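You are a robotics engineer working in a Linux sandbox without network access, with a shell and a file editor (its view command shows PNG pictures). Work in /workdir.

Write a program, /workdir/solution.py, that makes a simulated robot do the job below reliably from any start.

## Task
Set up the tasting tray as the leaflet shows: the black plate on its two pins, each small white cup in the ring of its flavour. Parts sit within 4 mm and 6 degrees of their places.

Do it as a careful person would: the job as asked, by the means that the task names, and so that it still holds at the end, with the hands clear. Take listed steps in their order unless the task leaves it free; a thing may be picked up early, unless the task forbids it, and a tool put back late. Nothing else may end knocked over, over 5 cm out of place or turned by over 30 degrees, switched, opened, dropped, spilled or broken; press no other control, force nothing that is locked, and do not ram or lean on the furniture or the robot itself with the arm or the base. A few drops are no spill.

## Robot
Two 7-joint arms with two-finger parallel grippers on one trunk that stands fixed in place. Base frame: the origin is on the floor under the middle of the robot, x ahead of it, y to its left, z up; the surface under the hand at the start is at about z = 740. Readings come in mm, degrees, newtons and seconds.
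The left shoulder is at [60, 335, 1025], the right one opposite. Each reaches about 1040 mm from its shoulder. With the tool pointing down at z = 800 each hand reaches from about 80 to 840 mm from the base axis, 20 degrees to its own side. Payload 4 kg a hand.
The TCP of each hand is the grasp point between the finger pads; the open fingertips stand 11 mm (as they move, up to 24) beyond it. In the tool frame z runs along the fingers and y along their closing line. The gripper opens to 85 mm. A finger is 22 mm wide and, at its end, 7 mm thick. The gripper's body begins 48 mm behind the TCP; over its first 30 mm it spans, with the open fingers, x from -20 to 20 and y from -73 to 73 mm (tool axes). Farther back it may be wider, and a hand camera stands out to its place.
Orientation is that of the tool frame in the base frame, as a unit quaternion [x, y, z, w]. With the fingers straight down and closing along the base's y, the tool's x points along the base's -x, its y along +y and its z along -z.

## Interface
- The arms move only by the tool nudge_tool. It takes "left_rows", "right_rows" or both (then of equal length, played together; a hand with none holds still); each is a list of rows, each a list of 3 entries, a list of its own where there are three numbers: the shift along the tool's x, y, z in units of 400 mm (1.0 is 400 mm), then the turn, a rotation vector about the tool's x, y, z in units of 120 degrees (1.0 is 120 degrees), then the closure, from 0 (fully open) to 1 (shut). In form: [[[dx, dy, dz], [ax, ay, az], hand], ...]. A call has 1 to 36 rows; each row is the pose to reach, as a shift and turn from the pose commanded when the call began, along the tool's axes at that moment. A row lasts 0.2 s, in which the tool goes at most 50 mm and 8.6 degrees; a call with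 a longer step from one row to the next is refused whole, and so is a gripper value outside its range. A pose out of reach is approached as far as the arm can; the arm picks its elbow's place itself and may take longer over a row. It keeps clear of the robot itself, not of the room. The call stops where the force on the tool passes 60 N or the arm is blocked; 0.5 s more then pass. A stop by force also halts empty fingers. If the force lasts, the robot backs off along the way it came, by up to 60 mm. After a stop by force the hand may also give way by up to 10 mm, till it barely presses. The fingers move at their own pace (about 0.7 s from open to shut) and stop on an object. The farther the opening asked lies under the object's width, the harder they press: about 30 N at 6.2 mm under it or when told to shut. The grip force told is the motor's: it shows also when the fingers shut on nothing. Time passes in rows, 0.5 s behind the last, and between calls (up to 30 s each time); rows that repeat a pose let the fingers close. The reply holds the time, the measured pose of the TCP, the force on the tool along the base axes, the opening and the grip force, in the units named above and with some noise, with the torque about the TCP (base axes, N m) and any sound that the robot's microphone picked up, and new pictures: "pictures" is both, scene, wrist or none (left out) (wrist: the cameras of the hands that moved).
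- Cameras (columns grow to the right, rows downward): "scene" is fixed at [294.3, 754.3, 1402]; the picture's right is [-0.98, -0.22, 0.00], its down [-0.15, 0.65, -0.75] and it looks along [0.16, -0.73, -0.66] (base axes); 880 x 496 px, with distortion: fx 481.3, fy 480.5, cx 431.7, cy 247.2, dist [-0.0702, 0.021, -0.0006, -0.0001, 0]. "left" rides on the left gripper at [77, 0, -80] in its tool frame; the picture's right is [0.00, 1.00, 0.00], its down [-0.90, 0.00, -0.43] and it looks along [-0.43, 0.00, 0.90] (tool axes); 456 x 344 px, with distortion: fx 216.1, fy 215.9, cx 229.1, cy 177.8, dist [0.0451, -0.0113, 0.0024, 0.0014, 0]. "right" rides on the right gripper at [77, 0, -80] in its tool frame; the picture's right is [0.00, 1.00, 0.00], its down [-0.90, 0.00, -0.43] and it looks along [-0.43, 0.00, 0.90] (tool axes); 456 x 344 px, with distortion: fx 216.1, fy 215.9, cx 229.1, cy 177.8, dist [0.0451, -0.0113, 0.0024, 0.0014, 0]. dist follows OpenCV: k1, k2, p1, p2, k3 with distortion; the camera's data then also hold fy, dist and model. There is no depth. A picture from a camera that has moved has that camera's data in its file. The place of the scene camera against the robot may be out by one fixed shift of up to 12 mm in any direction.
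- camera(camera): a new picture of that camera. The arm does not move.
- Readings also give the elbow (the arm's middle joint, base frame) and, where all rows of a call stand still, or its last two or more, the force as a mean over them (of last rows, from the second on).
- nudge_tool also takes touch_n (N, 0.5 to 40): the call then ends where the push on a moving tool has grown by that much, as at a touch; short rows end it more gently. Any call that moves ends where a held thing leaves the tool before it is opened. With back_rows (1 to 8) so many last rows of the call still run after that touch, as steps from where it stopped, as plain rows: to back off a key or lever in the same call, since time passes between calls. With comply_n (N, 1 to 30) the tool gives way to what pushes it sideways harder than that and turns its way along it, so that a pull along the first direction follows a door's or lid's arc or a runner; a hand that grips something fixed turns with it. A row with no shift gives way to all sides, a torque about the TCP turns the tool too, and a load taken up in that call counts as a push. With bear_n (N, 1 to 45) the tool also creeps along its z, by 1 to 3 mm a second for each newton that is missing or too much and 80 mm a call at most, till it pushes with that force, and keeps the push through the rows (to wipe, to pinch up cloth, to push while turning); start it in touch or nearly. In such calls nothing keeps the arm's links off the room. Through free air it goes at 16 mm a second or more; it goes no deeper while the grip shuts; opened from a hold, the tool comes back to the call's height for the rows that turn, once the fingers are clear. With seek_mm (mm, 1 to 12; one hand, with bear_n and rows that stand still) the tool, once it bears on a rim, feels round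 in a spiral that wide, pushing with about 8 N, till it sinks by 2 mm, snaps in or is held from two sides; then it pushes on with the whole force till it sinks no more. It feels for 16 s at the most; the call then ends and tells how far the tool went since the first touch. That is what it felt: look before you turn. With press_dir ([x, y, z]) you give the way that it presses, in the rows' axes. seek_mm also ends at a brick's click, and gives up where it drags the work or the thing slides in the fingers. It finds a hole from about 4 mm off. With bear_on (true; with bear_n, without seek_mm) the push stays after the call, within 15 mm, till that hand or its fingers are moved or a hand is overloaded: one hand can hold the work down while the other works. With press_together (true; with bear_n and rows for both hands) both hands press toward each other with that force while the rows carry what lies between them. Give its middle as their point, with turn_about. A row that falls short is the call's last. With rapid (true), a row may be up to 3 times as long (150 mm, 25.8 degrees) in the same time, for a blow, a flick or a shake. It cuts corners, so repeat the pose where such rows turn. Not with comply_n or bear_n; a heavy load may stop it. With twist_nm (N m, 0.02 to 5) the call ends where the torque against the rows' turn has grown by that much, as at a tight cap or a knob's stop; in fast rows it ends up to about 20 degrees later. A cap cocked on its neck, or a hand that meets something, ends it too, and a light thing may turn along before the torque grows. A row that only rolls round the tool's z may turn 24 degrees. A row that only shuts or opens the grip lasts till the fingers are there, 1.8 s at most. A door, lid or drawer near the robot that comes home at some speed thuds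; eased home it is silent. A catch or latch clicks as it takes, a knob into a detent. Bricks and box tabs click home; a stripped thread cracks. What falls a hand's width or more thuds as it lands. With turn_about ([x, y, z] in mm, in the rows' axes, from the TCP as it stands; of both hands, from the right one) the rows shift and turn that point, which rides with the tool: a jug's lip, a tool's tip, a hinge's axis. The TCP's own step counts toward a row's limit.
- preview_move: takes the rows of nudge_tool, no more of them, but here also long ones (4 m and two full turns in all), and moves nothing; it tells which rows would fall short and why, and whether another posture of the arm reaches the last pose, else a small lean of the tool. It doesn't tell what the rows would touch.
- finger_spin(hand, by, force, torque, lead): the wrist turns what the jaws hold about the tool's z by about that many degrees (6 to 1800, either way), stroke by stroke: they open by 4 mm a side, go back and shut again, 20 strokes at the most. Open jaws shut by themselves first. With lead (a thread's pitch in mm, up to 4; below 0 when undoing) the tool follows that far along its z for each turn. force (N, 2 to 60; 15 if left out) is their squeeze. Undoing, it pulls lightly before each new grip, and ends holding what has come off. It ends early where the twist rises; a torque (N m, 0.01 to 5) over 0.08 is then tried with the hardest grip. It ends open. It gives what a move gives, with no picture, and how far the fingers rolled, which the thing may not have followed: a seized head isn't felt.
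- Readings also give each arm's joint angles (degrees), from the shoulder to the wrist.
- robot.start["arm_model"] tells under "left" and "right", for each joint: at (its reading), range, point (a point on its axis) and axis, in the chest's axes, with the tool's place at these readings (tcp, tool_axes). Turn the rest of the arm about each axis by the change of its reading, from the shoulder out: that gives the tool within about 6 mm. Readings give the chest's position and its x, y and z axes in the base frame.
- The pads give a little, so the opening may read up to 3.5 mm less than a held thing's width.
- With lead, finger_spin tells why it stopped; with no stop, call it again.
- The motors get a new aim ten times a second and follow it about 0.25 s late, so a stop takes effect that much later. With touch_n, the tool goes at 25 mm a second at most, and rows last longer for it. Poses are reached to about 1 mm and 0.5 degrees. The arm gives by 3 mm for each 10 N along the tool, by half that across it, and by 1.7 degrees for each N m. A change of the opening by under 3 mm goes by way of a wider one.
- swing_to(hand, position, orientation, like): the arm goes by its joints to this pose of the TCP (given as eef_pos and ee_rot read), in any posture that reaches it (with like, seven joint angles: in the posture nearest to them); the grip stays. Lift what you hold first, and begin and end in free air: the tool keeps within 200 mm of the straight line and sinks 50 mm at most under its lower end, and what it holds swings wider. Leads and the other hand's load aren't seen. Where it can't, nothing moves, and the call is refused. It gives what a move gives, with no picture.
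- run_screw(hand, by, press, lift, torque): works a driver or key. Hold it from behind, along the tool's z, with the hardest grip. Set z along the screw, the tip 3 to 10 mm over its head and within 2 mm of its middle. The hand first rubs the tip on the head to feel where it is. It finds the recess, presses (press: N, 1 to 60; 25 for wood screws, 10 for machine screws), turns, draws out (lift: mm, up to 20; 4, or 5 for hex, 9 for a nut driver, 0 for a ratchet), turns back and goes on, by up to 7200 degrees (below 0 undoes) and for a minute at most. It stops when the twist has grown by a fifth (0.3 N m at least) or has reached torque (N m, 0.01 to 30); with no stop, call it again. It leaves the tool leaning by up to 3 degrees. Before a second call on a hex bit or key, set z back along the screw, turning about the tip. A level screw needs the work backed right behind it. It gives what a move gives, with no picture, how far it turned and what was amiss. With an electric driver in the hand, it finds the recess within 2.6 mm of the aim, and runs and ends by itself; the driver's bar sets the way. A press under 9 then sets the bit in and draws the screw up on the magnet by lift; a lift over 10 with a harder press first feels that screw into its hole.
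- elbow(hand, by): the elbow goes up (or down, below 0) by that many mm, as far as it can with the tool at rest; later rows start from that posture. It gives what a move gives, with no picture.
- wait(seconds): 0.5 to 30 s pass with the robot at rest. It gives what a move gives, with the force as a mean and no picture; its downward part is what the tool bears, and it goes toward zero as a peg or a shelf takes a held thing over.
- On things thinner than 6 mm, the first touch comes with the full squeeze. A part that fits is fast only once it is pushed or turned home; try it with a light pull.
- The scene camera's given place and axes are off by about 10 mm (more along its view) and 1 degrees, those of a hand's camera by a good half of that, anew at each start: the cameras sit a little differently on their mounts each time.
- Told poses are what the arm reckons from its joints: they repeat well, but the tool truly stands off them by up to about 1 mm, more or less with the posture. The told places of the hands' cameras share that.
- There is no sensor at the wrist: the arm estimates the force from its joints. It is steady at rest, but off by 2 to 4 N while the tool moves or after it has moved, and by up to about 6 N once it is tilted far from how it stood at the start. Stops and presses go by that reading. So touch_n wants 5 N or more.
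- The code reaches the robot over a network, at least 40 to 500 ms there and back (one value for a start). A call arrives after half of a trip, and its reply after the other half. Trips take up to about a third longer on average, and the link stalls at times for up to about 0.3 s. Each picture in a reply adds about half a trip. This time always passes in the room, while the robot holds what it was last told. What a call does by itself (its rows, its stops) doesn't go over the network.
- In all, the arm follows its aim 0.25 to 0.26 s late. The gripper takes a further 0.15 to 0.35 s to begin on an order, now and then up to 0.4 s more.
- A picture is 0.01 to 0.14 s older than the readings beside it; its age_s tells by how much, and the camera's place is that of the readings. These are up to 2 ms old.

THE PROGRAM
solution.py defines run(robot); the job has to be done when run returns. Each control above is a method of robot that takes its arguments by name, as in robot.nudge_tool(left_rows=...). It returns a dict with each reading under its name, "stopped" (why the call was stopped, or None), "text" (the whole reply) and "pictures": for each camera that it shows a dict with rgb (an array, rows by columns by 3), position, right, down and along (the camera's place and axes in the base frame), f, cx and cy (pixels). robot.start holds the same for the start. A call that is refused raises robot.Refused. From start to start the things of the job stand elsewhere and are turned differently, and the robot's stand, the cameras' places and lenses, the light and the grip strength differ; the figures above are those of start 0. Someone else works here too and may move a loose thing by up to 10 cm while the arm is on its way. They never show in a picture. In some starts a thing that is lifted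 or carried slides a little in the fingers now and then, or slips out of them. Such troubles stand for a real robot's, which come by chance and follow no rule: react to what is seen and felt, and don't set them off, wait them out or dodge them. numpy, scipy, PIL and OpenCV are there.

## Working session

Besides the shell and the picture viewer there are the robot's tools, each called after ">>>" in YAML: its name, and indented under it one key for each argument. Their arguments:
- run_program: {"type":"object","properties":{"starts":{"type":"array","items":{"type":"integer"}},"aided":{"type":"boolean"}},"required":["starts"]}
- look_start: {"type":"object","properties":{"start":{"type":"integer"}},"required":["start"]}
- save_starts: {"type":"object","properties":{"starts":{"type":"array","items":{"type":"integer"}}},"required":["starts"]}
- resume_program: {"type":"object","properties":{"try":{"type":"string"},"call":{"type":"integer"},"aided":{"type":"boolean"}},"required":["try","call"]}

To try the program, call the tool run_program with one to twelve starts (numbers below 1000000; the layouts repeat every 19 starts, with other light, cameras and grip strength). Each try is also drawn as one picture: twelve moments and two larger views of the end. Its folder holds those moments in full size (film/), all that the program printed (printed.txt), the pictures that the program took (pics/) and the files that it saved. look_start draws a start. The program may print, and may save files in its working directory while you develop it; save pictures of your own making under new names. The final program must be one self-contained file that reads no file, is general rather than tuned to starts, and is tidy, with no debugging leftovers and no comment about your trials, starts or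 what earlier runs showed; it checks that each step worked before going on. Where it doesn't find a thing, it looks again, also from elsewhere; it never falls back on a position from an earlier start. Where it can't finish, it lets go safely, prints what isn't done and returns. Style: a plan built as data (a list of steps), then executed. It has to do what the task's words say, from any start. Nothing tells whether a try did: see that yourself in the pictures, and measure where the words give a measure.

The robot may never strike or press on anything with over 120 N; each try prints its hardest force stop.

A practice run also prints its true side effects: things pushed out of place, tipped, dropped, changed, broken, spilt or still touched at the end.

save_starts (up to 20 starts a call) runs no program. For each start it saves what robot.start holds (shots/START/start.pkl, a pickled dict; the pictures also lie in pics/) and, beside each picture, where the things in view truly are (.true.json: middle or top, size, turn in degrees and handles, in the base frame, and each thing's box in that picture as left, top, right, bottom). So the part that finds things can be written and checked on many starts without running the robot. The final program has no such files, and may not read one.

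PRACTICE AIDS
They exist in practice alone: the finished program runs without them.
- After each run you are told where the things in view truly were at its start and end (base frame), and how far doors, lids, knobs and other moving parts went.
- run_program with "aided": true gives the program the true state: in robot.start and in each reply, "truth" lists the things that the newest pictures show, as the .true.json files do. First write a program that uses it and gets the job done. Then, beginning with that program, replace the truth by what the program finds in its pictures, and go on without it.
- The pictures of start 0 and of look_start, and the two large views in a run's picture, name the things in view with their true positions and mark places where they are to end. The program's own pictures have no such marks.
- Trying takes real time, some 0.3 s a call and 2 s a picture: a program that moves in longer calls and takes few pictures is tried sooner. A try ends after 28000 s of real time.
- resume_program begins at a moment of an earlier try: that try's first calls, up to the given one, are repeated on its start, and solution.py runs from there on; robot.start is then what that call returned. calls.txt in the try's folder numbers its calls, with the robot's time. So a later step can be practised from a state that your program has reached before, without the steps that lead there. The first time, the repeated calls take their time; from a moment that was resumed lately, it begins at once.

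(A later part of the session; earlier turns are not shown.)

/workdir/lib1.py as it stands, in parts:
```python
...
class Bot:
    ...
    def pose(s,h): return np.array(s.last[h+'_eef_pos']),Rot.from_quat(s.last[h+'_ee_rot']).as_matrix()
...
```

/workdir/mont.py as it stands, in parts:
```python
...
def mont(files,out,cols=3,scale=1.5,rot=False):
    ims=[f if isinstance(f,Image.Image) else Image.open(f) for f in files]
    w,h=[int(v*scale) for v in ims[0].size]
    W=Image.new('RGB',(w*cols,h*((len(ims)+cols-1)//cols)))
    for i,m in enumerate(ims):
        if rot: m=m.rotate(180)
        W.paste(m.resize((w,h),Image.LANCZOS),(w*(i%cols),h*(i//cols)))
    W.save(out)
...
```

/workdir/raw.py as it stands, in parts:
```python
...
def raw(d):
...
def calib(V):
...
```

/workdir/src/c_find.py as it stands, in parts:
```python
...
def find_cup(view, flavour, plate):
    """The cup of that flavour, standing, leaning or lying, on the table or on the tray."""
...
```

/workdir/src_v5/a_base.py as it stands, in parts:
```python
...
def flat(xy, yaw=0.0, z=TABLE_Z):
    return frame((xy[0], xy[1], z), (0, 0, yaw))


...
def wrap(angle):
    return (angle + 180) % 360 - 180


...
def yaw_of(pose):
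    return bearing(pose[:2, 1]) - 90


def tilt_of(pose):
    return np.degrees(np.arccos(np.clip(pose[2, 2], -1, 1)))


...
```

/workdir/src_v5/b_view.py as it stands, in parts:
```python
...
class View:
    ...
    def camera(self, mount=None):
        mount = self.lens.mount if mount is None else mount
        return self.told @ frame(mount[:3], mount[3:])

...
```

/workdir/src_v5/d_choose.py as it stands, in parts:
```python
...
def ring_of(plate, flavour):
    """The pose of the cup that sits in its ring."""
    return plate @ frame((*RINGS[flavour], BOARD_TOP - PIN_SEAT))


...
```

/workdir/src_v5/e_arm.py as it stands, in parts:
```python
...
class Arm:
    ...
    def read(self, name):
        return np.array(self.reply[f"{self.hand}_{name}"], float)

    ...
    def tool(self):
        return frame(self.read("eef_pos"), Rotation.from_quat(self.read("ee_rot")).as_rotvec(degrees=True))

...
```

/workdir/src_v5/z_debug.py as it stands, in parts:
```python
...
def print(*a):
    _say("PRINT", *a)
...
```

View /workdir/o.png

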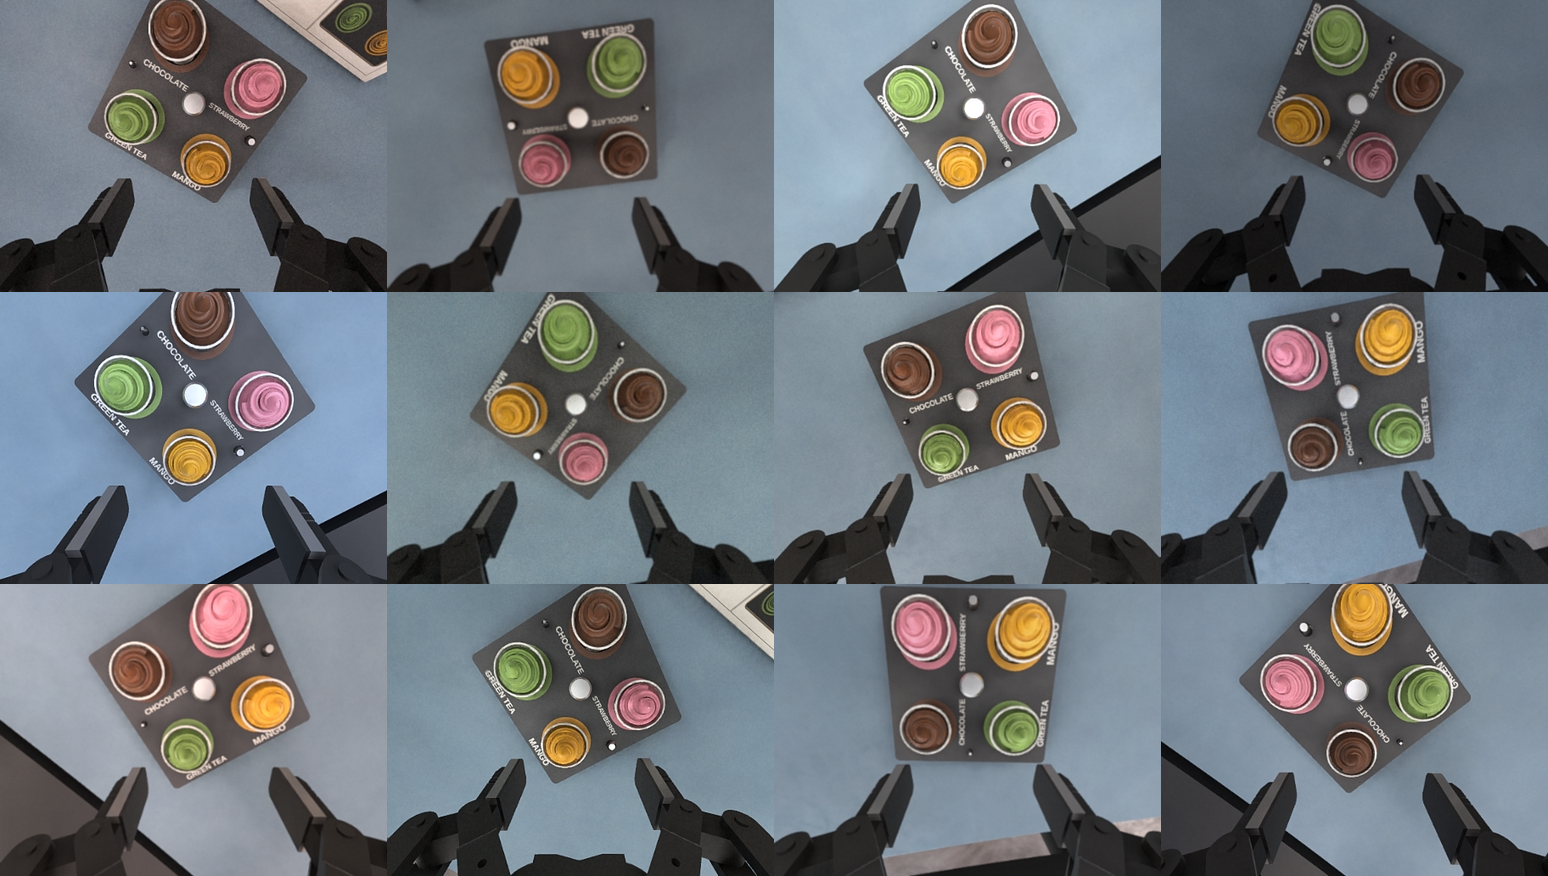

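View /workdir/o2.png

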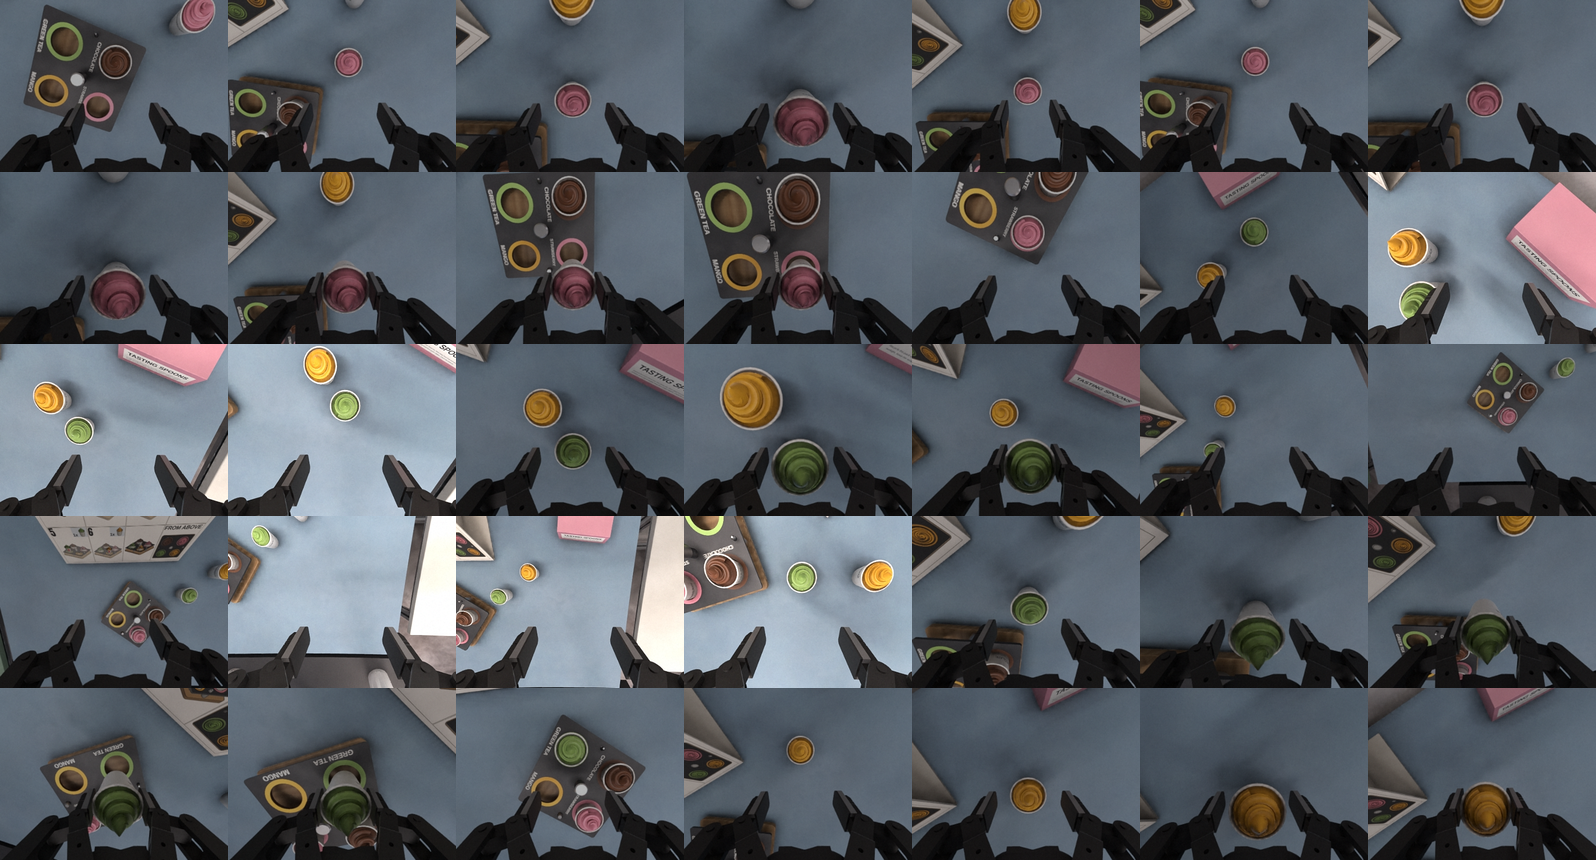

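>>> run_program:
  starts: [346,347,348,349,350,351,352,5001,20417,77123,404040,918273]

```text
start 346: the program ran to its end; ended at 472 s after 182 calls; force stops 0; side effects: none; picture: runs/063_start346/film.png
truly, at the start (base frame, mm): wooden tasting board middle [680.0, 81.0, 767.0], turned -128.0 degrees; black ring plate middle [818.0, 386.0, 761.0], turned 57.0 degrees; small white chocolate cup middle [604.0, -379.0, 779.0], turned -134.0 degrees; small white strawberry cup middle [781.0, -363.0, 780.0], turned -161.0 degrees; small white green tea cup middle [754.0, -217.0, 781.0], turned 40.0 degrees; small white mango cup middle [536.0, -170.0, 782.0], turned -154.0 degrees
truly, at the end (base frame, mm): wooden tasting board middle [680.0, 81.0, 767.0], turned -128.0 degrees; black ring plate middle [680.0, 81.0, 801.0], turned -128.0 degrees; small white chocolate cup middle [751.0, 91.0, 795.0], turned -179.0 degrees; small white strawberry cup middle [689.0, 12.0, 796.0], turned -102.0 degrees; small white green tea cup middle [672.0, 153.0, 797.0], turned 88.0 degrees; small white mango cup middle [611.0, 72.0, 798.0], turned -151.0 degrees
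The tray is set.

start 347: the program ran to its end; ended at 408 s after 180 calls; force stops 0; side effects: none; picture: runs/063_start347/film.png
truly, at the start (base frame, mm): wooden tasting board middle [495.0, 172.0, 767.0], turned -86.0 degrees; black ring plate middle [575.0, 538.0, 761.0], turned 169.0 degrees; small white chocolate cup middle [500.0, -296.0, 779.0], turned -131.0 degrees; small white strawberry cup middle [325.0, -133.0, 780.0], turned -152.0 degrees; small white green tea cup middle [509.0, -77.0, 781.0], turned 93.0 degrees; small white mango cup middle [610.0, -24.0, 782.0], turned -172.0 degrees
truly, at the end (base frame, mm): wooden tasting board middle [495.0, 172.0, 767.0], turned -86.0 degrees; black ring plate middle [495.0, 172.0, 801.0], turned -86.0 degrees; small white chocolate cup middle [543.0, 226.0, 795.0], turned -52.0 degrees; small white strawberry cup middle [549.0, 125.0, 796.0], turned -85.0 degrees; small white green tea cup middle [443.0, 219.0, 797.0], turned 93.0 degrees; small white mango cup middle [448.0, 120.0, 798.0], turned -89.0 degrees; black draw lever middle [554.0, -760.0, 812.0], turned -90.0 degrees; steel draw valve middle [490.0, -760.0, 770.0], turned -90.0 degrees; cream draw lever middle [554.0, -820.0, 812.0], turned -90.0 degrees
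The tray is set.

start 348: the program ran to its end; ended at 961 s after 381 calls; force stops 0; side effects: none; picture: runs/063_start348/film.png
truly, at the start (base frame, mm): wooden tasting board middle [583.0, 168.0, 767.0], turned -92.0 degrees; black ring plate middle [519.0, 531.0, 761.0], turned -128.0 degrees; small white chocolate cup middle [493.0, -14.0, 779.0], turned 146.0 degrees; small white strawberry cup middle [700.0, -220.0, 780.0], turned -112.0 degrees; small white green tea cup middle [355.0, -94.0, 781.0], turned -53.0 degrees; small white mango cup middle [534.0, -134.0, 782.0], turned -97.0 degrees; leaflet middle [836.0, 122.0, 873.0], turned -83.0 degrees; spoon carton middle [870.0, -260.0, 770.0], turned -96.0 degrees
truly, at the end (base frame, mm): wooden tasting board middle [583.0, 168.0, 767.0], turned -92.0 degrees; black ring plate middle [584.0, 167.0, 801.0], turned -92.0 degrees; small white chocolate cup middle [636.0, 216.0, 795.0], turned -144.0 degrees; small white strawberry cup middle [633.0, 115.0, 796.0], turned 57.0 degrees; small white green tea cup middle [537.0, 220.0, 797.0], turned -12.0 degrees; small white mango cup middle [532.0, 120.0, 798.0], turned 145.0 degrees; black draw lever middle [554.0, -760.0, 812.0], turned -90.0 degrees; steel draw valve middle [490.0, -760.0, 770.0], turned -90.0 degrees; cream draw lever middle [554.0, -820.0, 812.0], turned -90.0 degrees
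put the strawberry cup in its ring: the right arm was stopped: stopped in row 9 (right hand): the held thing left the tool; the commanded pose is now the measured one
put the mango cup in its ring: the left arm was stopped: stopped in row 11 (left hand): the held thing left the tool; the commanded pose is now the measured one
put the mango cup in its ring: it has moved
put the mango cup in its ring: the right arm was stopped: stopped in row 8 (right hand): the held thing left the tool; the commanded pose is now the measured one
The tray is set.

start 349: the program ran to its end; ended at 405 s after 161 calls; force stops 0; side effects: none; picture: runs/063_start349/film.png
truly, at the start (base frame, mm): wooden tasting board middle [464.0, 126.0, 767.0], turned 85.0 degrees; black ring plate middle [562.0, 427.0, 761.0], turned -79.0 degrees; small white chocolate cup middle [642.0, -214.0, 779.0], turned -124.0 degrees; small white strawberry cup middle [584.0, -67.0, 780.0], turned 83.0 degrees; small white green tea cup middle [702.0, 134.0, 781.0], turned 138.0 degrees; small white mango cup middle [716.0, -92.0, 782.0], turned -70.0 degrees
truly, at the end (base frame, mm): wooden tasting board middle [464.0, 126.0, 767.0], turned 85.0 degrees; black ring plate middle [464.0, 126.0, 801.0], turned 85.0 degrees; small white chocolate cup middle [410.0, 81.0, 795.0], turned -126.0 degrees; small white strawberry cup middle [419.0, 180.0, 796.0], turned 22.0 degrees; small white green tea cup middle [510.0, 72.0, 797.0], turned 136.0 degrees; small white mango cup middle [520.0, 172.0, 798.0], turned -96.0 degrees; black draw lever middle [604.0, -810.0, 812.0], turned -90.0 degrees
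The tray is set.

start 350: the program ran to its end; ended at 855 s after 439 calls; force stops 0; side effects: taste mango broken; taste mango is still touched; picture: runs/063_start350/film.png
truly, at the start (base frame, mm): wooden tasting board middle [581.0, 225.0, 767.0], turned 108.0 degrees; black ring plate middle [569.0, 506.0, 761.0], turned 129.0 degrees; small white chocolate cup middle [448.0, 40.0, 779.0], turned 135.0 degrees; small white strawberry cup middle [395.0, 261.0, 780.0], turned -124.0 degrees; small white green tea cup middle [595.0, -16.0, 781.0], turned 107.0 degrees; small white mango cup middle [425.0, -80.0, 782.0], turned 69.0 degrees; leaflet middle [855.0, 235.0, 873.0], turned -93.0 degrees
truly, at the end (base frame, mm): wooden tasting board middle [581.0, 225.0, 767.0], turned 108.0 degrees; black ring plate middle [581.0, 225.0, 801.0], turned 108.0 degrees; small white chocolate cup middle [549.0, 162.0, 795.0], turned -148.0 degrees; small white strawberry cup middle [518.0, 256.0, 796.0], turned 168.0 degrees; small white green tea cup middle [644.0, 192.0, 797.0], turned 136.0 degrees; small white mango cup middle [608.0, 286.0, 918.0], turned 88.0 degrees; leaflet middle [855.0, 235.0, 873.0], turned -93.0 degrees; black draw lever middle [554.0, -710.0, 812.0], turned -90.0 degrees; steel draw valve middle [490.0, -710.0, 770.0], turned -90.0 degrees; cream draw lever middle [554.0, -770.0, 812.0], turned -90.0 degrees; steel draw valve middle [490.0, -770.0, 770.0], turned -90.0 degrees; green drying board middle [490.0, -770.0, 750.0], turned -90.0 degrees; brown draw lever middle [554.0, -830.0, 812.0], turned -90.0 degrees
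put the plate on its pins: the left arm was stopped: stopped in row 8 (left hand): the held thing left the tool; the commanded pose is now the measured one
put the mango cup in its ring: the left arm was stopped: stopped in row 18 (left hand): the held thing left the tool; the commanded pose is now the measured one
put the mango cup in its ring: no hand can take it where it is
put the mango cup in its ring: no hand can take it where it is
put the mango cup in its ring: no hand can take it where it is
put the mango cup in its ring: it does not go down into its place
put the mango cup in its ring: the left arm does not reach its aim
put the mango cup in its ring: the left arm does not reach its aim
put the mango cup in its ring: the left arm does not reach its aim
put the mango cup in its ring: the left arm does not reach its aim
put the mango cup in its ring: the left arm does not reach its aim
put the mango cup in its ring: the left arm does not reach its aim
put the mango cup in its ring: the left arm does not reach its aim
take the hands away: the left arm does not reach its aim
take the hands away: the left arm does not reach its aim
take the hands away: the left arm does not reach its aim
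take the hands away: the left arm does not reach its aim
take the hands away: the left arm does not reach its aim
take the hands away: the left arm does not reach its aim
take the hands away: the left arm does not reach its aim
Not done: put the mango cup in its ring; check the tray; take the hands away

start 351: the program ran to its end; ended at 391 s after 165 calls; force stops 0; side effects: none; picture: runs/063_start351/film.png
truly, at the start (base frame, mm): wooden tasting board middle [461.0, 255.0, 767.0], turned 4.0 degrees; black ring plate middle [533.0, 529.0, 761.0], turned -46.0 degrees; small white chocolate cup middle [781.0, -76.0, 779.0], turned 175.0 degrees; small white strawberry cup middle [425.0, 1.0, 780.0], turned -69.0 degrees; small white green tea cup middle [736.0, 179.0, 781.0], turned -168.0 degrees; small white mango cup middle [566.0, 71.0, 782.0], turned 50.0 degrees
truly, at the end (base frame, mm): wooden tasting board middle [461.0, 255.0, 767.0], turned 4.0 degrees; black ring plate middle [462.0, 255.0, 801.0], turned 4.0 degrees; small white chocolate cup middle [407.0, 302.0, 795.0], turned -101.0 degrees; small white strawberry cup middle [508.0, 309.0, 796.0], turned -20.0 degrees; small white green tea cup middle [415.0, 202.0, 797.0], turned 104.0 degrees; small white mango cup middle [515.0, 209.0, 798.0], turned 84.0 degrees; black draw lever middle [604.0, -660.0, 812.0], turned -90.0 degrees; steel draw valve middle [540.0, -660.0, 770.0], turned -90.0 degrees; cream draw lever middle [604.0, -720.0, 812.0], turned -90.0 degrees; steel draw valve middle [540.0, -720.0, 770.0], turned -90.0 degrees; green drying board middle [540.0, -720.0, 750.0], turned -90.0 degrees; brown draw lever middle [604.0, -780.0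, 812.0], turned -90.0 degrees; steel draw valve middle [540.0, -780.0, 770.0], turned -90.0 degrees
put the green tea cup in its ring: it has moved
The tray is set.

start 352: the program ran to its end; ended at 357 s after 164 calls; force stops 0; side effects: none; picture: runs/063_start352/film.png
truly, at the start (base frame, mm): wooden tasting board middle [610.0, 114.0, 767.0], turned -100.0 degrees; black ring plate middle [483.0, 392.0, 761.0], turned -138.0 degrees; small white chocolate cup middle [514.0, -99.0, 779.0], turned 71.0 degrees; small white strawberry cup middle [439.0, -202.0, 780.0], turned -135.0 degrees; small white green tea cup middle [692.0, -381.0, 781.0], turned -33.0 degrees; small white mango cup middle [650.0, -239.0, 782.0], turned -105.0 degrees
truly, at the end (base frame, mm): wooden tasting board middle [610.0, 114.0, 767.0], turned -100.0 degrees; black ring plate middle [610.0, 114.0, 801.0], turned -100.0 degrees; small white chocolate cup middle [669.0, 155.0, 795.0], turned 139.0 degrees; small white strawberry cup middle [652.0, 56.0, 796.0], turned -94.0 degrees; small white green tea cup middle [571.0, 171.0, 797.0], turned -38.0 degrees; small white mango cup middle [553.0, 72.0, 798.0], turned -39.0 degrees
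The tray is set.

start 5001: the program ran to its end; ended at 444 s after 187 calls; force stops 0; side effects: none; picture: runs/063_start5001/film.png
truly, at the start (base frame, mm): wooden tasting board middle [680.0, 81.0, 767.0], turned -128.0 degrees; black ring plate middle [818.0, 386.0, 761.0], turned 57.0 degrees; small white chocolate cup middle [604.0, -379.0, 779.0], turned -134.0 degrees; small white strawberry cup middle [781.0, -363.0, 780.0], turned -161.0 degrees; small white green tea cup middle [754.0, -217.0, 781.0], turned 40.0 degrees; small white mango cup middle [536.0, -170.0, 782.0], turned -154.0 degrees
truly, at the end (base frame, mm): wooden tasting board middle [680.0, 81.0, 767.0], turned -128.0 degrees; black ring plate middle [680.0, 80.0, 801.0], turned -128.0 degrees; small white chocolate cup middle [751.0, 90.0, 795.0], turned -180.0 degrees; small white strawberry cup middle [690.0, 11.0, 796.0], turned -110.0 degrees; small white green tea cup middle [672.0, 152.0, 797.0], turned 79.0 degrees; small white mango cup middle [611.0, 70.0, 798.0], turned -134.0 degrees
The tray is set.

start 20417: the program ran to its end; ended at 352 s after 169 calls; force stops 0; side effects: none; picture: runs/063_start20417/film.png
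truly, at the start (base frame, mm): wooden tasting board middle [667.0, 63.0, 767.0], turned -89.0 degrees; black ring plate middle [511.0, 357.0, 761.0], turned -71.0 degrees; small white chocolate cup middle [470.0, -29.0, 779.0], turned -49.0 degrees; small white strawberry cup middle [563.0, -145.0, 780.0], turned -96.0 degrees; small white green tea cup middle [402.0, -249.0, 781.0], turned 20.0 degrees; small white mango cup middle [747.0, -263.0, 782.0], turned -24.0 degrees; leaflet middle [912.0, 98.0, 873.0], turned -89.0 degrees
truly, at the end (base frame, mm): wooden tasting board middle [667.0, 63.0, 767.0], turned -89.0 degrees; black ring plate middle [667.0, 63.0, 801.0], turned -89.0 degrees; small white chocolate cup middle [717.0, 114.0, 795.0], turned 11.0 degrees; small white green tea cup middle [617.0, 112.0, 797.0], turned 65.0 degrees
put the mango cup in its ring: it has moved
The tray is set.

start 77123: the program ran to its end; ended at 328 s after 154 calls; force stops 0; side effects: none; picture: runs/063_start77123/film.png
truly, at the start (base frame, mm): wooden tasting board middle [546.0, 241.0, 767.0], turned -11.0 degrees; black ring plate middle [651.0, 521.0, 761.0], turned -2.0 degrees; small white chocolate cup middle [752.0, -187.0, 779.0], turned 154.0 degrees; small white strawberry cup middle [592.0, 10.0, 780.0], turned -3.0 degrees; small white green tea cup middle [769.0, 40.0, 781.0], turned -104.0 degrees; small white mango cup middle [768.0, 237.0, 782.0], turned 134.0 degrees
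truly, at the end (base frame, mm): wooden tasting board middle [546.0, 241.0, 767.0], turned -11.0 degrees; black ring plate middle [545.0, 241.0, 801.0], turned -12.0 degrees; small white chocolate cup middle [506.0, 301.0, 795.0], turned -138.0 degrees; small white strawberry cup middle [605.0, 280.0, 796.0], turned 14.0 degrees; small white green tea cup middle [486.0, 201.0, 797.0], turned 160.0 degrees; small white mango cup middle [584.0, 181.0, 798.0], turned 38.0 degrees; black draw lever middle [654.0, -710.0, 812.0], turned -90.0 degrees; steel draw valve middle [590.0, -710.0, 770.0], turned -90.0 degrees; cream draw lever middle [654.0, -770.0, 812.0], turned -90.0 degrees; steel draw valve middle [590.0, -770.0, 770.0], turned -90.0 degrees
The tray is set.

start 404040: the program ran to its end; ended at 766 s after 318 calls; force stops 0; side effects: none; picture: runs/063_start404040/film.png
truly, at the start (base frame, mm): wooden tasting board middle [495.0, 172.0, 767.0], turned -86.0 degrees; black ring plate middle [575.0, 538.0, 761.0], turned 169.0 degrees; small white chocolate cup middle [500.0, -296.0, 779.0], turned -131.0 degrees; small white strawberry cup middle [325.0, -133.0, 780.0], turned -152.0 degrees; small white green tea cup middle [509.0, -77.0, 781.0], turned 93.0 degrees; small white mango cup middle [610.0, -24.0, 782.0], turned -172.0 degrees; leaflet middle [810.0, 109.0, 873.0], turned -106.0 degrees; spoon carton middle [870.0, -260.0, 770.0], turned -96.0 degrees
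truly, at the end (base frame, mm): wooden tasting board middle [496.0, 172.0, 767.0], turned -86.0 degrees; black ring plate middle [496.0, 172.0, 801.0], turned -86.0 degrees; small white chocolate cup middle [542.0, 226.0, 795.0], turned 174.0 degrees; small white strawberry cup middle [550.0, 127.0, 796.0], turned -98.0 degrees; small white green tea cup middle [444.0, 218.0, 797.0], turned 91.0 degrees; small white mango cup middle [449.0, 120.0, 798.0], turned -97.0 degrees; black draw lever middle [554.0, -760.0, 812.0], turned -90.0 degrees; steel draw valve middle [490.0, -760.0, 770.0], turned -90.0 degrees; cream draw lever middle [554.0, -820.0, 812.0], turned -90.0 degrees
put the chocolate cup in its ring: the left arm was stopped: stopped in row 8 (left hand): the held thing left the tool; the commanded pose is now the measured one
put the chocolate cup in its ring: it has moved
put the chocolate cup in its ring: the right arm was stopped: stopped in row 19 (right hand): the held thing left the tool; the commanded pose is now the measured one
put the strawberry cup in its ring: it has moved
The tray is set.

start 918273: the program ran to its end; ended at 335 s after 157 calls; force stops 0; side effects: none; picture: runs/063_start918273/film.png
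truly, at the start (base frame, mm): wooden tasting board middle [430.0, 11.0, 767.0], turned 84.0 degrees; black ring plate middle [536.0, 292.0, 761.0], turned 56.0 degrees; small white chocolate cup middle [752.0, -217.0, 779.0], turned 172.0 degrees; small white strawberry cup middle [318.0, -156.0, 780.0], turned -149.0 degrees; small white green tea cup middle [510.0, -301.0, 781.0], turned -109.0 degrees; small white mango cup middle [658.0, -55.0, 782.0], turned 135.0 degrees; leaflet middle [823.0, 128.0, 873.0], turned -89.0 degrees; spoon carton middle [870.0, -360.0, 770.0], turned -96.0 degrees
truly, at the end (base frame, mm): wooden tasting board middle [430.0, 11.0, 767.0], turned 84.0 degrees; black ring plate middle [430.0, 10.0, 801.0], turned 84.0 degrees; small white chocolate cup middle [376.0, -34.0, 795.0], turned -119.0 degrees; small white strawberry cup middle [385.0, 64.0, 796.0], turned -166.0 degrees; small white green tea cup middle [475.0, -45.0, 797.0], turned -131.0 degrees; small white mango cup middle [484.0, 55.0, 798.0], turned 101.0 degrees
The tray is set.
```

```bash
cd /workdir && cat > t.py <<'E'
exec(open('raw.py').read())
V=raw('runs/063_start350'); ks=sorted(V)
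from PIL import ImageDraw
sel=[k for k in ks if k>165 and abs(V[k].tool[2,3]-1080)>6]
ims=[]
for k in sel:
    im=Image.open(glob.glob('runs/063_start350/pics/%03d_*.png'%k)[0]).convert('RGB'); v=V[k]
    ImageDraw.Draw(im).text((4,4),'%d %s %d %d %d t%d y%d'%(k,v.hand[0],*v.tool[:3,3],tilt_of(v.tool),wrap(yaw_of(v.tool))),fill=(255,0,0),font_size=24); ims.append(im)
print(len(ims)); mont(ims[-36:],'o.png',6,0.6)
E
python3 t.py
```

```text
46
```

View /workdir/o.png

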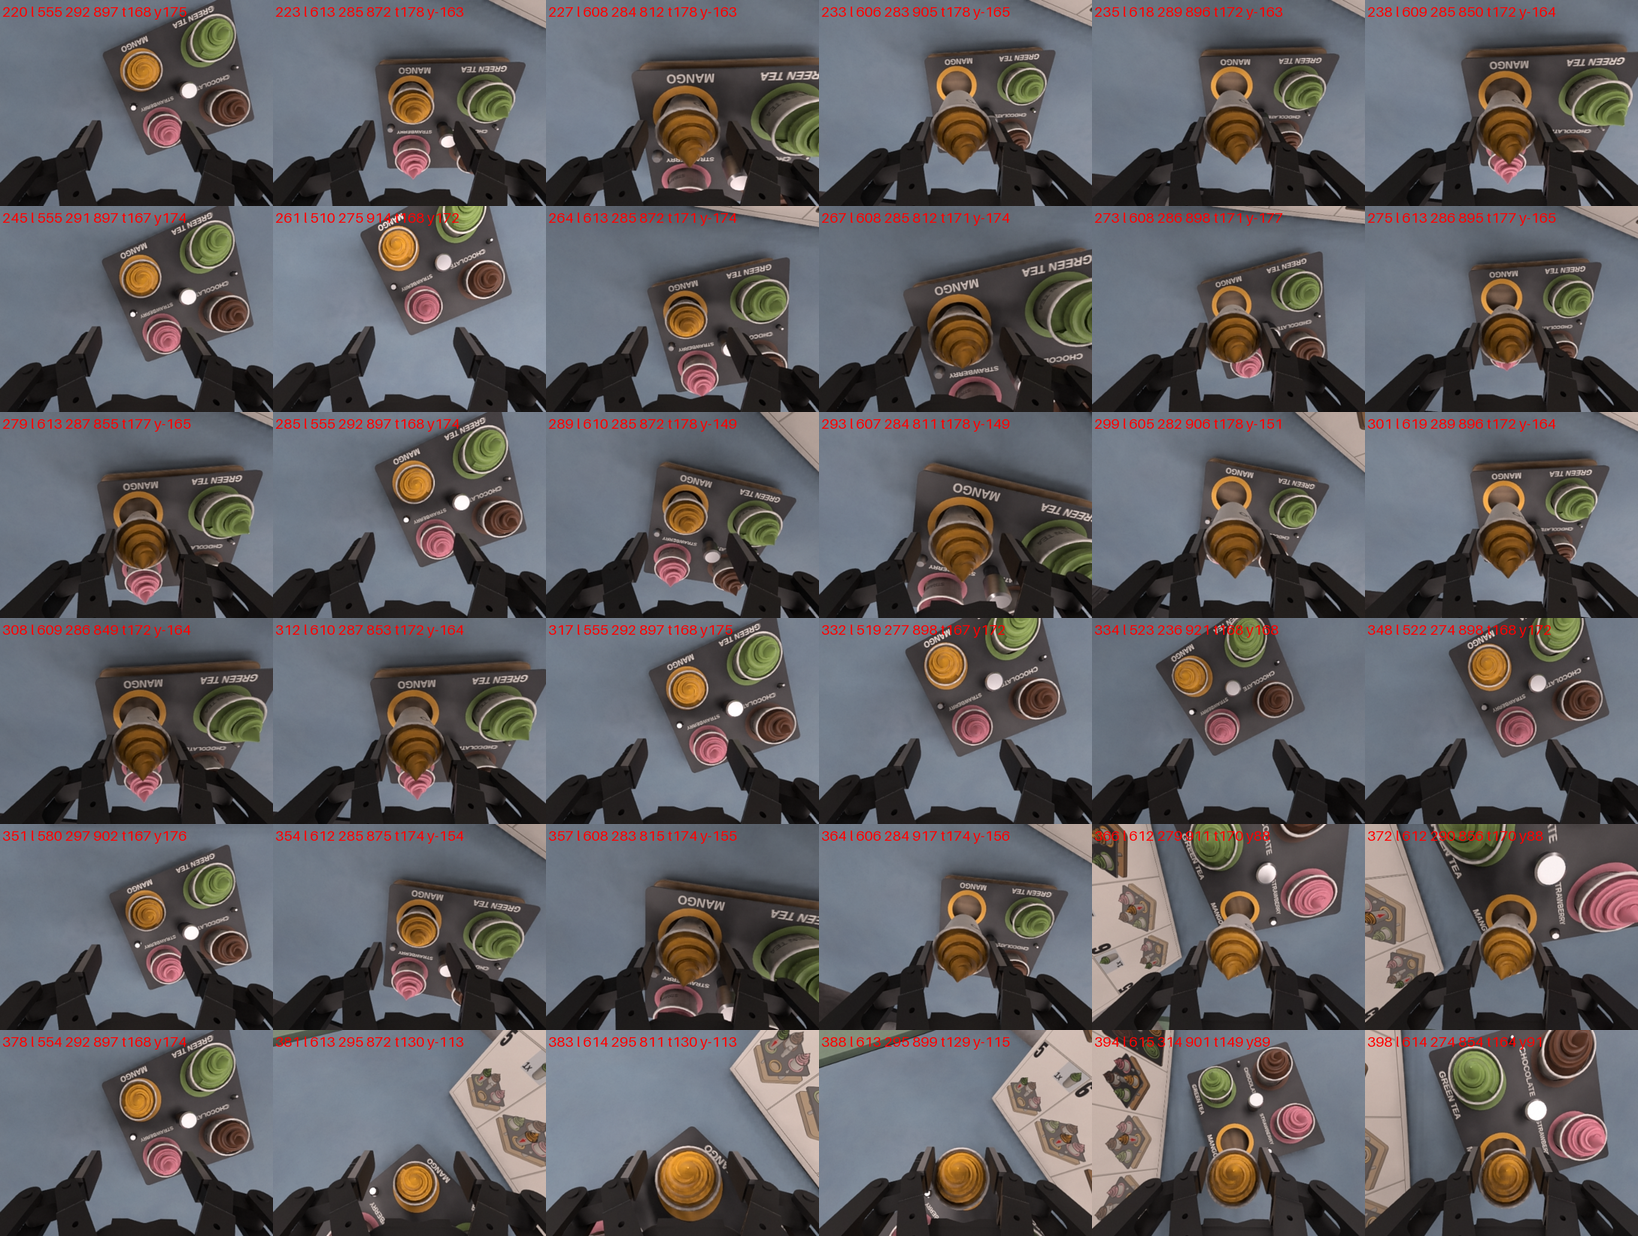

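```bash
cd /workdir && cat > t.py <<'E'
exec(open('raw.py').read())
V=raw('runs/063_start350'); ks=sorted(V); calib(V)
from PIL import ImageDraw
cams=[int(l.split()[0]) for l in open('runs/063_start350/calls.txt') if 'camera' in l]
call=dict(zip(ks,cams))
sel=[k for k in ks if k>165 and abs(V[k].tool[2,3]-1080)>6]
ims=[]
for k in sel[:12]:
    im=Image.open(glob.glob('runs/063_start350/pics/%03d_*.png'%k)[0]).convert('RGB'); v=V[k]
    ImageDraw.Draw(im).text((4,4),'%d %s %d %d %d t%d y%d'%(k,v.hand[0],*v.tool[:3,3],tilt_of(v.tool),wrap(yaw_of(v.tool))),fill=(255,0,0),font_size=20); ims.append(im)
mont(ims,'o.png',4,0.8)
print(V[220].lens.mount)
P=flat((581,225),108,780); print(ring_of(P,'mango')[:3,3])
for k in [k for k in sel[:11]]+[245,261,285,317,332,348,351,378]:
    if abs(tilt_of(V[k].tool)-168)<1:
        f=find_cup(V[k],'mango',P); print(k,call[k],f and (f.pose[:3,3],round(tilt_of(f.pose),1),round(f.support,2)))
print(call[398])
E
python3 t.py; cat exp/res.py
```

```text
[-2.44  7.1  -6.15 -0.53 -0.38 -0.51]
[613.1 288.  757. ]
181 150 None
195 162 (array([612.68, 307.78, 759.99]), np.float64(21.6), np.float64(0.52))
210 176 None
220 185 (array([594.76, 279.33, 757.03]), np.float64(20.3), np.float64(0.5))
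245 208 (array([628.37, 287.78, 757.61]), np.float64(21.2), np.float64(0.49))
261 222 (array([600.59, 284.23, 755.44]), np.float64(11.8), np.float64(0.5))
285 245 (array([625.32, 290.6 , 755.36]), np.float64(19.1), np.float64(0.5))
317 275 (array([627.87, 287.92, 755.93]), np.float64(20.2), np.float64(0.5))
332 289 (array([601.52, 283.72, 754.07]), np.float64(11.3), np.float64(0.51))
348 304 (array([600.74, 284.64, 753.98]), np.float64(11.9), np.float64(0.51))
351 306 (array([585.15, 277.7 , 760.1 ]), np.float64(30.0), np.float64(0.53))
378 332 (array([617.99, 306.94, 755.94]), np.float64(20.4), np.float64(0.52))
351

PLAN[2]=Step("calibrate the left camera", Job.calibrate, ("left", TABLE_Z+PIN_SEAT))
```

View /workdir/o.png

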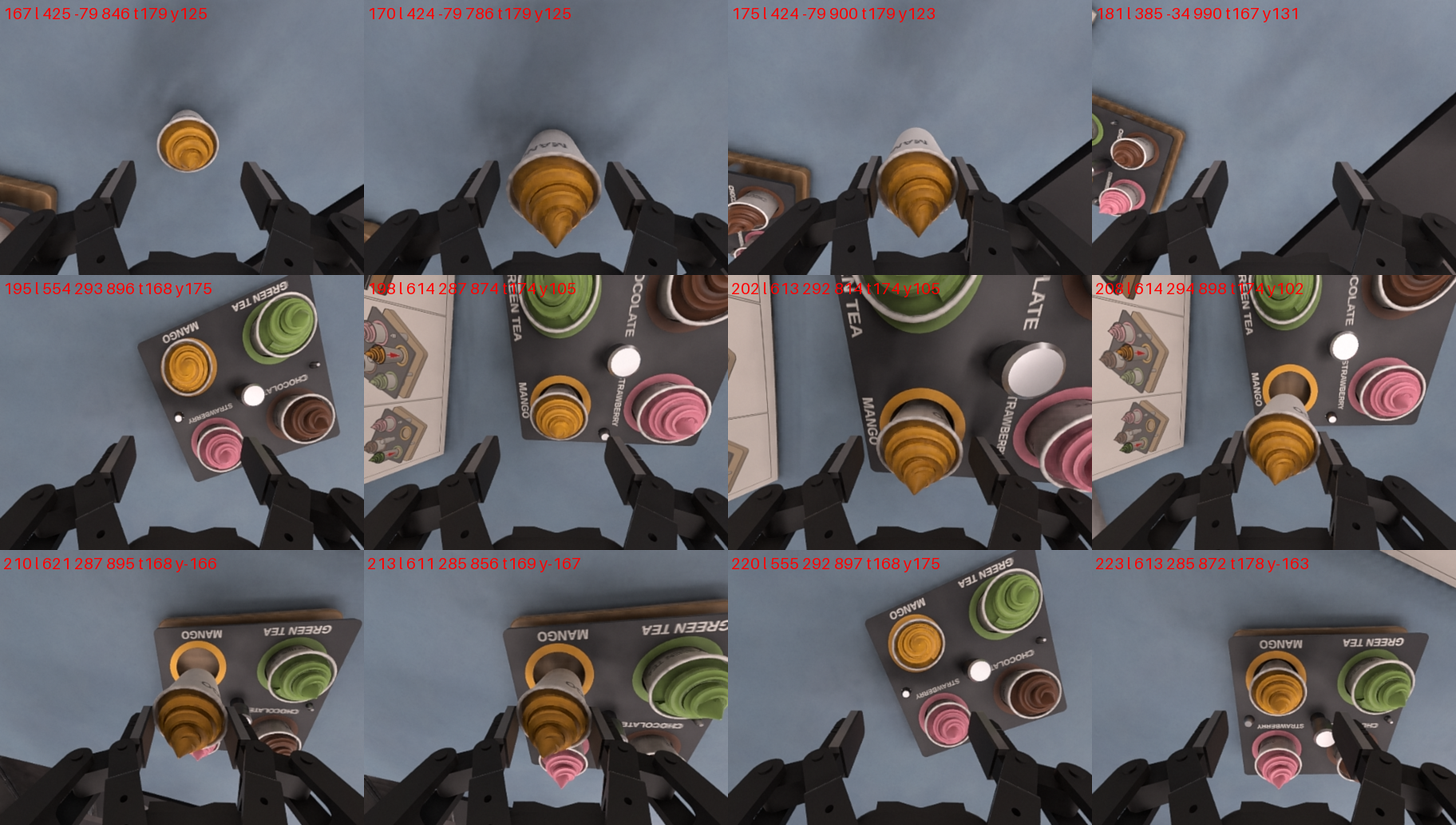

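```bash
cd /workdir && cat > solution.py <<'E'
def run(robot):
    r = robot.camera(camera="left")
    print([{k: v for k, v in t.items() if k != "name"} for t in r["truth"] if "mango" in t["name"]], robot.start.get("left_joint angles"), robot.start.get("left_opening"))
E
```

```text
(no output)
```

>>> resume_program:
  try: "063_start350"
  call: 162
  aided: true

```text
start 350: the program ran to its end; ended at 344 s after 1 calls; force stops 0; side effects: taste mango broken; picture: runs/064_start350/film.png
truly, at the start (base frame, mm): wooden tasting board middle [581.0, 225.0, 767.0], turned 108.0 degrees; black ring plate middle [569.0, 506.0, 761.0], turned 129.0 degrees; small white chocolate cup middle [448.0, 40.0, 779.0], turned 135.0 degrees; small white strawberry cup middle [395.0, 261.0, 780.0], turned -124.0 degrees; small white green tea cup middle [595.0, -16.0, 781.0], turned 107.0 degrees; small white mango cup middle [425.0, -80.0, 782.0], turned 69.0 degrees; leaflet middle [855.0, 235.0, 873.0], turned -93.0 degrees
truly, at the end (base frame, mm): wooden tasting board middle [581.0, 225.0, 767.0], turned 108.0 degrees; black ring plate middle [581.0, 224.0, 801.0], turned 108.0 degrees; small white chocolate cup middle [549.0, 162.0, 795.0], turned -148.0 degrees; small white strawberry cup middle [518.0, 256.0, 796.0], turned 168.0 degrees; small white green tea cup middle [644.0, 192.0, 797.0], turned 136.0 degrees; small white mango cup middle [613.0, 290.0, 798.0], turned 125.0 degrees; leaflet middle [855.0, 235.0, 873.0], turned -93.0 degrees; black draw lever middle [554.0, -710.0, 812.0], turned -90.0 degrees; steel draw valve middle [490.0, -710.0, 770.0], turned -90.0 degrees; cream draw lever middle [554.0,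 -770.0, 812.0], turned -90.0 degrees; steel draw valve middle [490.0, -770.0, 770.0], turned -90.0 degrees; green drying board middle [490.0, -770.0, 750.0], turned -90.0 degrees; brown draw lever middle [554.0, -830.0, 812.0], turned -90.0 degrees
[{'centre': [613.0, 290.0, 798.0], 'size': [57.0, 57.0, 84.0], 'yaw': 125.0, 'tilt': 0, 'foot_top_z': [756.0, 840.0]}] [0.7, 27.0, -4.6, 102.7, 3.4, 38.5, -2.5] 76.0
```

>>> resume_program:
  try: "063_start350"
  call: 185
  aided: true

```text
start 350: the program ran to its end; ended at 389 s after 1 calls; force stops 0; side effects: taste mango broken; picture: runs/065_start350/film.png
truly, at the start (base frame, mm): wooden tasting board middle [581.0, 225.0, 767.0], turned 108.0 degrees; black ring plate middle [569.0, 506.0, 761.0], turned 129.0 degrees; small white chocolate cup middle [448.0, 40.0, 779.0], turned 135.0 degrees; small white strawberry cup middle [395.0, 261.0, 780.0], turned -124.0 degrees; small white green tea cup middle [595.0, -16.0, 781.0], turned 107.0 degrees; small white mango cup middle [425.0, -80.0, 782.0], turned 69.0 degrees; leaflet middle [855.0, 235.0, 873.0], turned -93.0 degrees
truly, at the end (base frame, mm): wooden tasting board middle [581.0, 225.0, 767.0], turned 108.0 degrees; black ring plate middle [581.0, 225.0, 801.0], turned 108.0 degrees; small white chocolate cup middle [549.0, 162.0, 795.0], turned -148.0 degrees; small white strawberry cup middle [518.0, 256.0, 796.0], turned 168.0 degrees; small white green tea cup middle [644.0, 192.0, 797.0], turned 136.0 degrees; small white mango cup middle [611.0, 286.0, 798.0], turned -141.0 degrees; leaflet middle [855.0, 235.0, 873.0], turned -93.0 degrees; black draw lever middle [554.0, -710.0, 812.0], turned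 -90.0 degrees; steel draw valve middle [490.0, -710.0, 770.0], turned -90.0 degrees; cream draw lever middle [554.0, -770.0, 812.0], turned -90.0 degrees; steel draw valve middle [490.0, -770.0, 770.0], turned -90.0 degrees; green drying board middle [490.0, -770.0, 750.0], turned -90.0 degrees; brown draw lever middle [554.0, -830.0, 812.0], turned -90.0 degrees
[{'centre': [611.0, 286.0, 798.0], 'size': [57.0, 57.0, 84.0], 'yaw': -141.0, 'tilt': 0, 'foot_top_z': [756.0, 840.0]}] [0.9, 26.8, -4.8, 103.1, 4.1, 38.2, -3.1] 75.6
```

>>> resume_program:
  try: "063_start350"
  call: 275
  aided: true

```text
start 350: the program ran to its end; ended at 571 s after 1 calls; force stops 0; side effects: taste mango broken; picture: runs/066_start350/film.png
truly, at the start (base frame, mm): wooden tasting board middle [581.0, 225.0, 767.0], turned 108.0 degrees; black ring plate middle [569.0, 506.0, 761.0], turned 129.0 degrees; small white chocolate cup middle [448.0, 40.0, 779.0], turned 135.0 degrees; small white strawberry cup middle [395.0, 261.0, 780.0], turned -124.0 degrees; small white green tea cup middle [595.0, -16.0, 781.0], turned 107.0 degrees; small white mango cup middle [425.0, -80.0, 782.0], turned 69.0 degrees; leaflet middle [855.0, 235.0, 873.0], turned -93.0 degrees
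truly, at the end (base frame, mm): wooden tasting board middle [581.0, 225.0, 767.0], turned 108.0 degrees; black ring plate middle [580.0, 224.0, 801.0], turned 108.0 degrees; small white chocolate cup middle [549.0, 162.0, 795.0], turned -148.0 degrees; small white strawberry cup middle [518.0, 256.0, 796.0], turned 168.0 degrees; small white green tea cup middle [644.0, 192.0, 797.0], turned 136.0 degrees; small white mango cup middle [611.0, 286.0, 798.0], turned -137.0 degrees; leaflet middle [855.0, 235.0, 873.0], turned -93.0 degrees; black draw lever middle [554.0, -710.0, 812.0], turned -90.0 degrees; steel draw valve middle [490.0, -710.0, 770.0], turned -90.0 degrees; cream draw lever middle [554.0, -770.0, 812.0], turned -90.0 degrees; steel draw valve middle [490.0, -770.0, 770.0], turned -90.0 degrees; green drying board middle [490.0, -770.0, 750.0], turned -90.0 degrees; brown draw lever middle [554.0, -830.0, 812.0], turned -90.0 degrees
[{'centre': [611.0, 286.0, 798.0], 'size': [57.0, 57.0, 84.0], 'yaw': -137.0, 'tilt': 0, 'foot_top_z': [756.0, 840.0]}] [2.1, 26.8, -3.2, 102.6, 2.8, 38.7, -2.1] 76.3
```

>>> resume_program:
  try: "063_start350"
  call: 365
  aided: true

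```text
start 350: the program ran to its end; ended at 786 s after 1 calls; force stops 0; side effects: taste mango broken; picture: runs/067_start350/film.png
truly, at the start (base frame, mm): wooden tasting board middle [581.0, 225.0, 767.0], turned 108.0 degrees; black ring plate middle [569.0, 506.0, 761.0], turned 129.0 degrees; small white chocolate cup middle [448.0, 40.0, 779.0], turned 135.0 degrees; small white strawberry cup middle [395.0, 261.0, 780.0], turned -124.0 degrees; small white green tea cup middle [595.0, -16.0, 781.0], turned 107.0 degrees; small white mango cup middle [425.0, -80.0, 782.0], turned 69.0 degrees; leaflet middle [855.0, 235.0, 873.0], turned -93.0 degrees
truly, at the end (base frame, mm): wooden tasting board middle [581.0, 225.0, 767.0], turned 108.0 degrees; black ring plate middle [581.0, 225.0, 801.0], turned 108.0 degrees; small white chocolate cup middle [549.0, 162.0, 795.0], turned -148.0 degrees; small white strawberry cup middle [518.0, 256.0, 796.0], turned 168.0 degrees; small white green tea cup middle [644.0, 192.0, 797.0], turned 136.0 degrees; small white mango cup middle [612.0, 287.0, 798.0], turned 104.0 degrees; leaflet middle [855.0, 235.0, 873.0], turned -93.0 degrees; black draw lever middle [554.0, -710.0, 812.0], turned -90.0 degrees; steel draw valve middle [490.0, -710.0, 770.0], turned -90.0 degrees; cream draw lever middle [554.0, -770.0, 812.0], turned -90.0 degrees; steel draw valve middle [490.0, -770.0, 770.0], turned -90.0 degrees; green drying board middle [490.0, -770.0, 750.0], turned -90.0 degrees; brown draw lever middle [554.0, -830.0, 812.0], turned -90.0 degrees
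[{'centre': [612.0, 287.0, 798.0], 'size': [57.0, 57.0, 84.0], 'yaw': 104.0, 'tilt': 0, 'foot_top_z': [756.0, 840.0]}] [64.6, 95.3, 120.8, 109.0, 93.1, -76.0, -175.2] 49.6
```

```bash
cd /workdir && cp clean_v5.py solution.py
```

```text
(no output)
```

```bash
cd /workdir && sed -n 136,150p runs/063_start350/calls.txt | tr '\n' ';'; cat > solution.py <<'E'
def run(robot):
    print(robot.start.get("left_opening"), robot.start.get("left_grasp_force"), robot.start.get("left_eef_pos"))
E
```

```text
136 281.6 s nudge_tool;137 282.7 s nudge_tool;138 282.9 s camera;139 287.2 s nudge_tool;140 287.4 s camera;141 289.0 s nudge_tool;142 290.1 s nudge_tool;143 292.8 s wait;144 295.3 s nudge_tool;145 295.5 s camera;146 300.8 s nudge_tool;147 302.0 s wait;148 303.3 s nudge_tool;149 306.4 s nudge_tool;150 306.6 s camera;
```

>>> resume_program:
  try: "063_start350"
  call: 144

```text
start 350: the program ran to its end; ended at 295 s after 0 calls; force stops 0; side effects: taste mango is still touched; picture: runs/068_start350/film.png
truly, at the start (base frame, mm): wooden tasting board middle [581.0, 225.0, 767.0], turned 108.0 degrees; black ring plate middle [569.0, 506.0, 761.0], turned 129.0 degrees; small white chocolate cup middle [448.0, 40.0, 779.0], turned 135.0 degrees; small white strawberry cup middle [395.0, 261.0, 780.0], turned -124.0 degrees; small white green tea cup middle [595.0, -16.0, 781.0], turned 107.0 degrees; small white mango cup middle [425.0, -80.0, 782.0], turned 69.0 degrees; leaflet middle [855.0, 235.0, 873.0], turned -93.0 degrees
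truly, at the end (base frame, mm): wooden tasting board middle [581.0, 225.0, 767.0], turned 108.0 degrees; black ring plate middle [581.0, 224.0, 801.0], turned 108.0 degrees; small white chocolate cup middle [549.0, 162.0, 795.0], turned -148.0 degrees; small white strawberry cup middle [518.0, 256.0, 796.0], turned 168.0 degrees; small white green tea cup middle [644.0, 192.0, 797.0], turned 136.0 degrees; small white mango cup middle [424.0, -80.0, 891.0], turned 69.0 degrees; black draw lever middle [554.0, -710.0, 812.0], turned -90.0 degrees; steel draw valve middle [490.0, -710.0, 770.0], turned -90.0 degrees; cream draw lever middle [554.0, -770.0, 812.0], turned -90.0 degrees; steel draw valve middle [490.0, -770.0, 770.0], turned -90.0 degrees; green drying board middle [490.0, -770.0, 750.0], turned -90.0 degrees; brown draw lever middle [554.0, -830.0, 812.0], turned -90.0 degrees
51.5 10.0 [424.2, -80.1, 900.5]
```

```bash
cd /workdir && cp clean_v5.py solution.py
```

```text
(no output)
```

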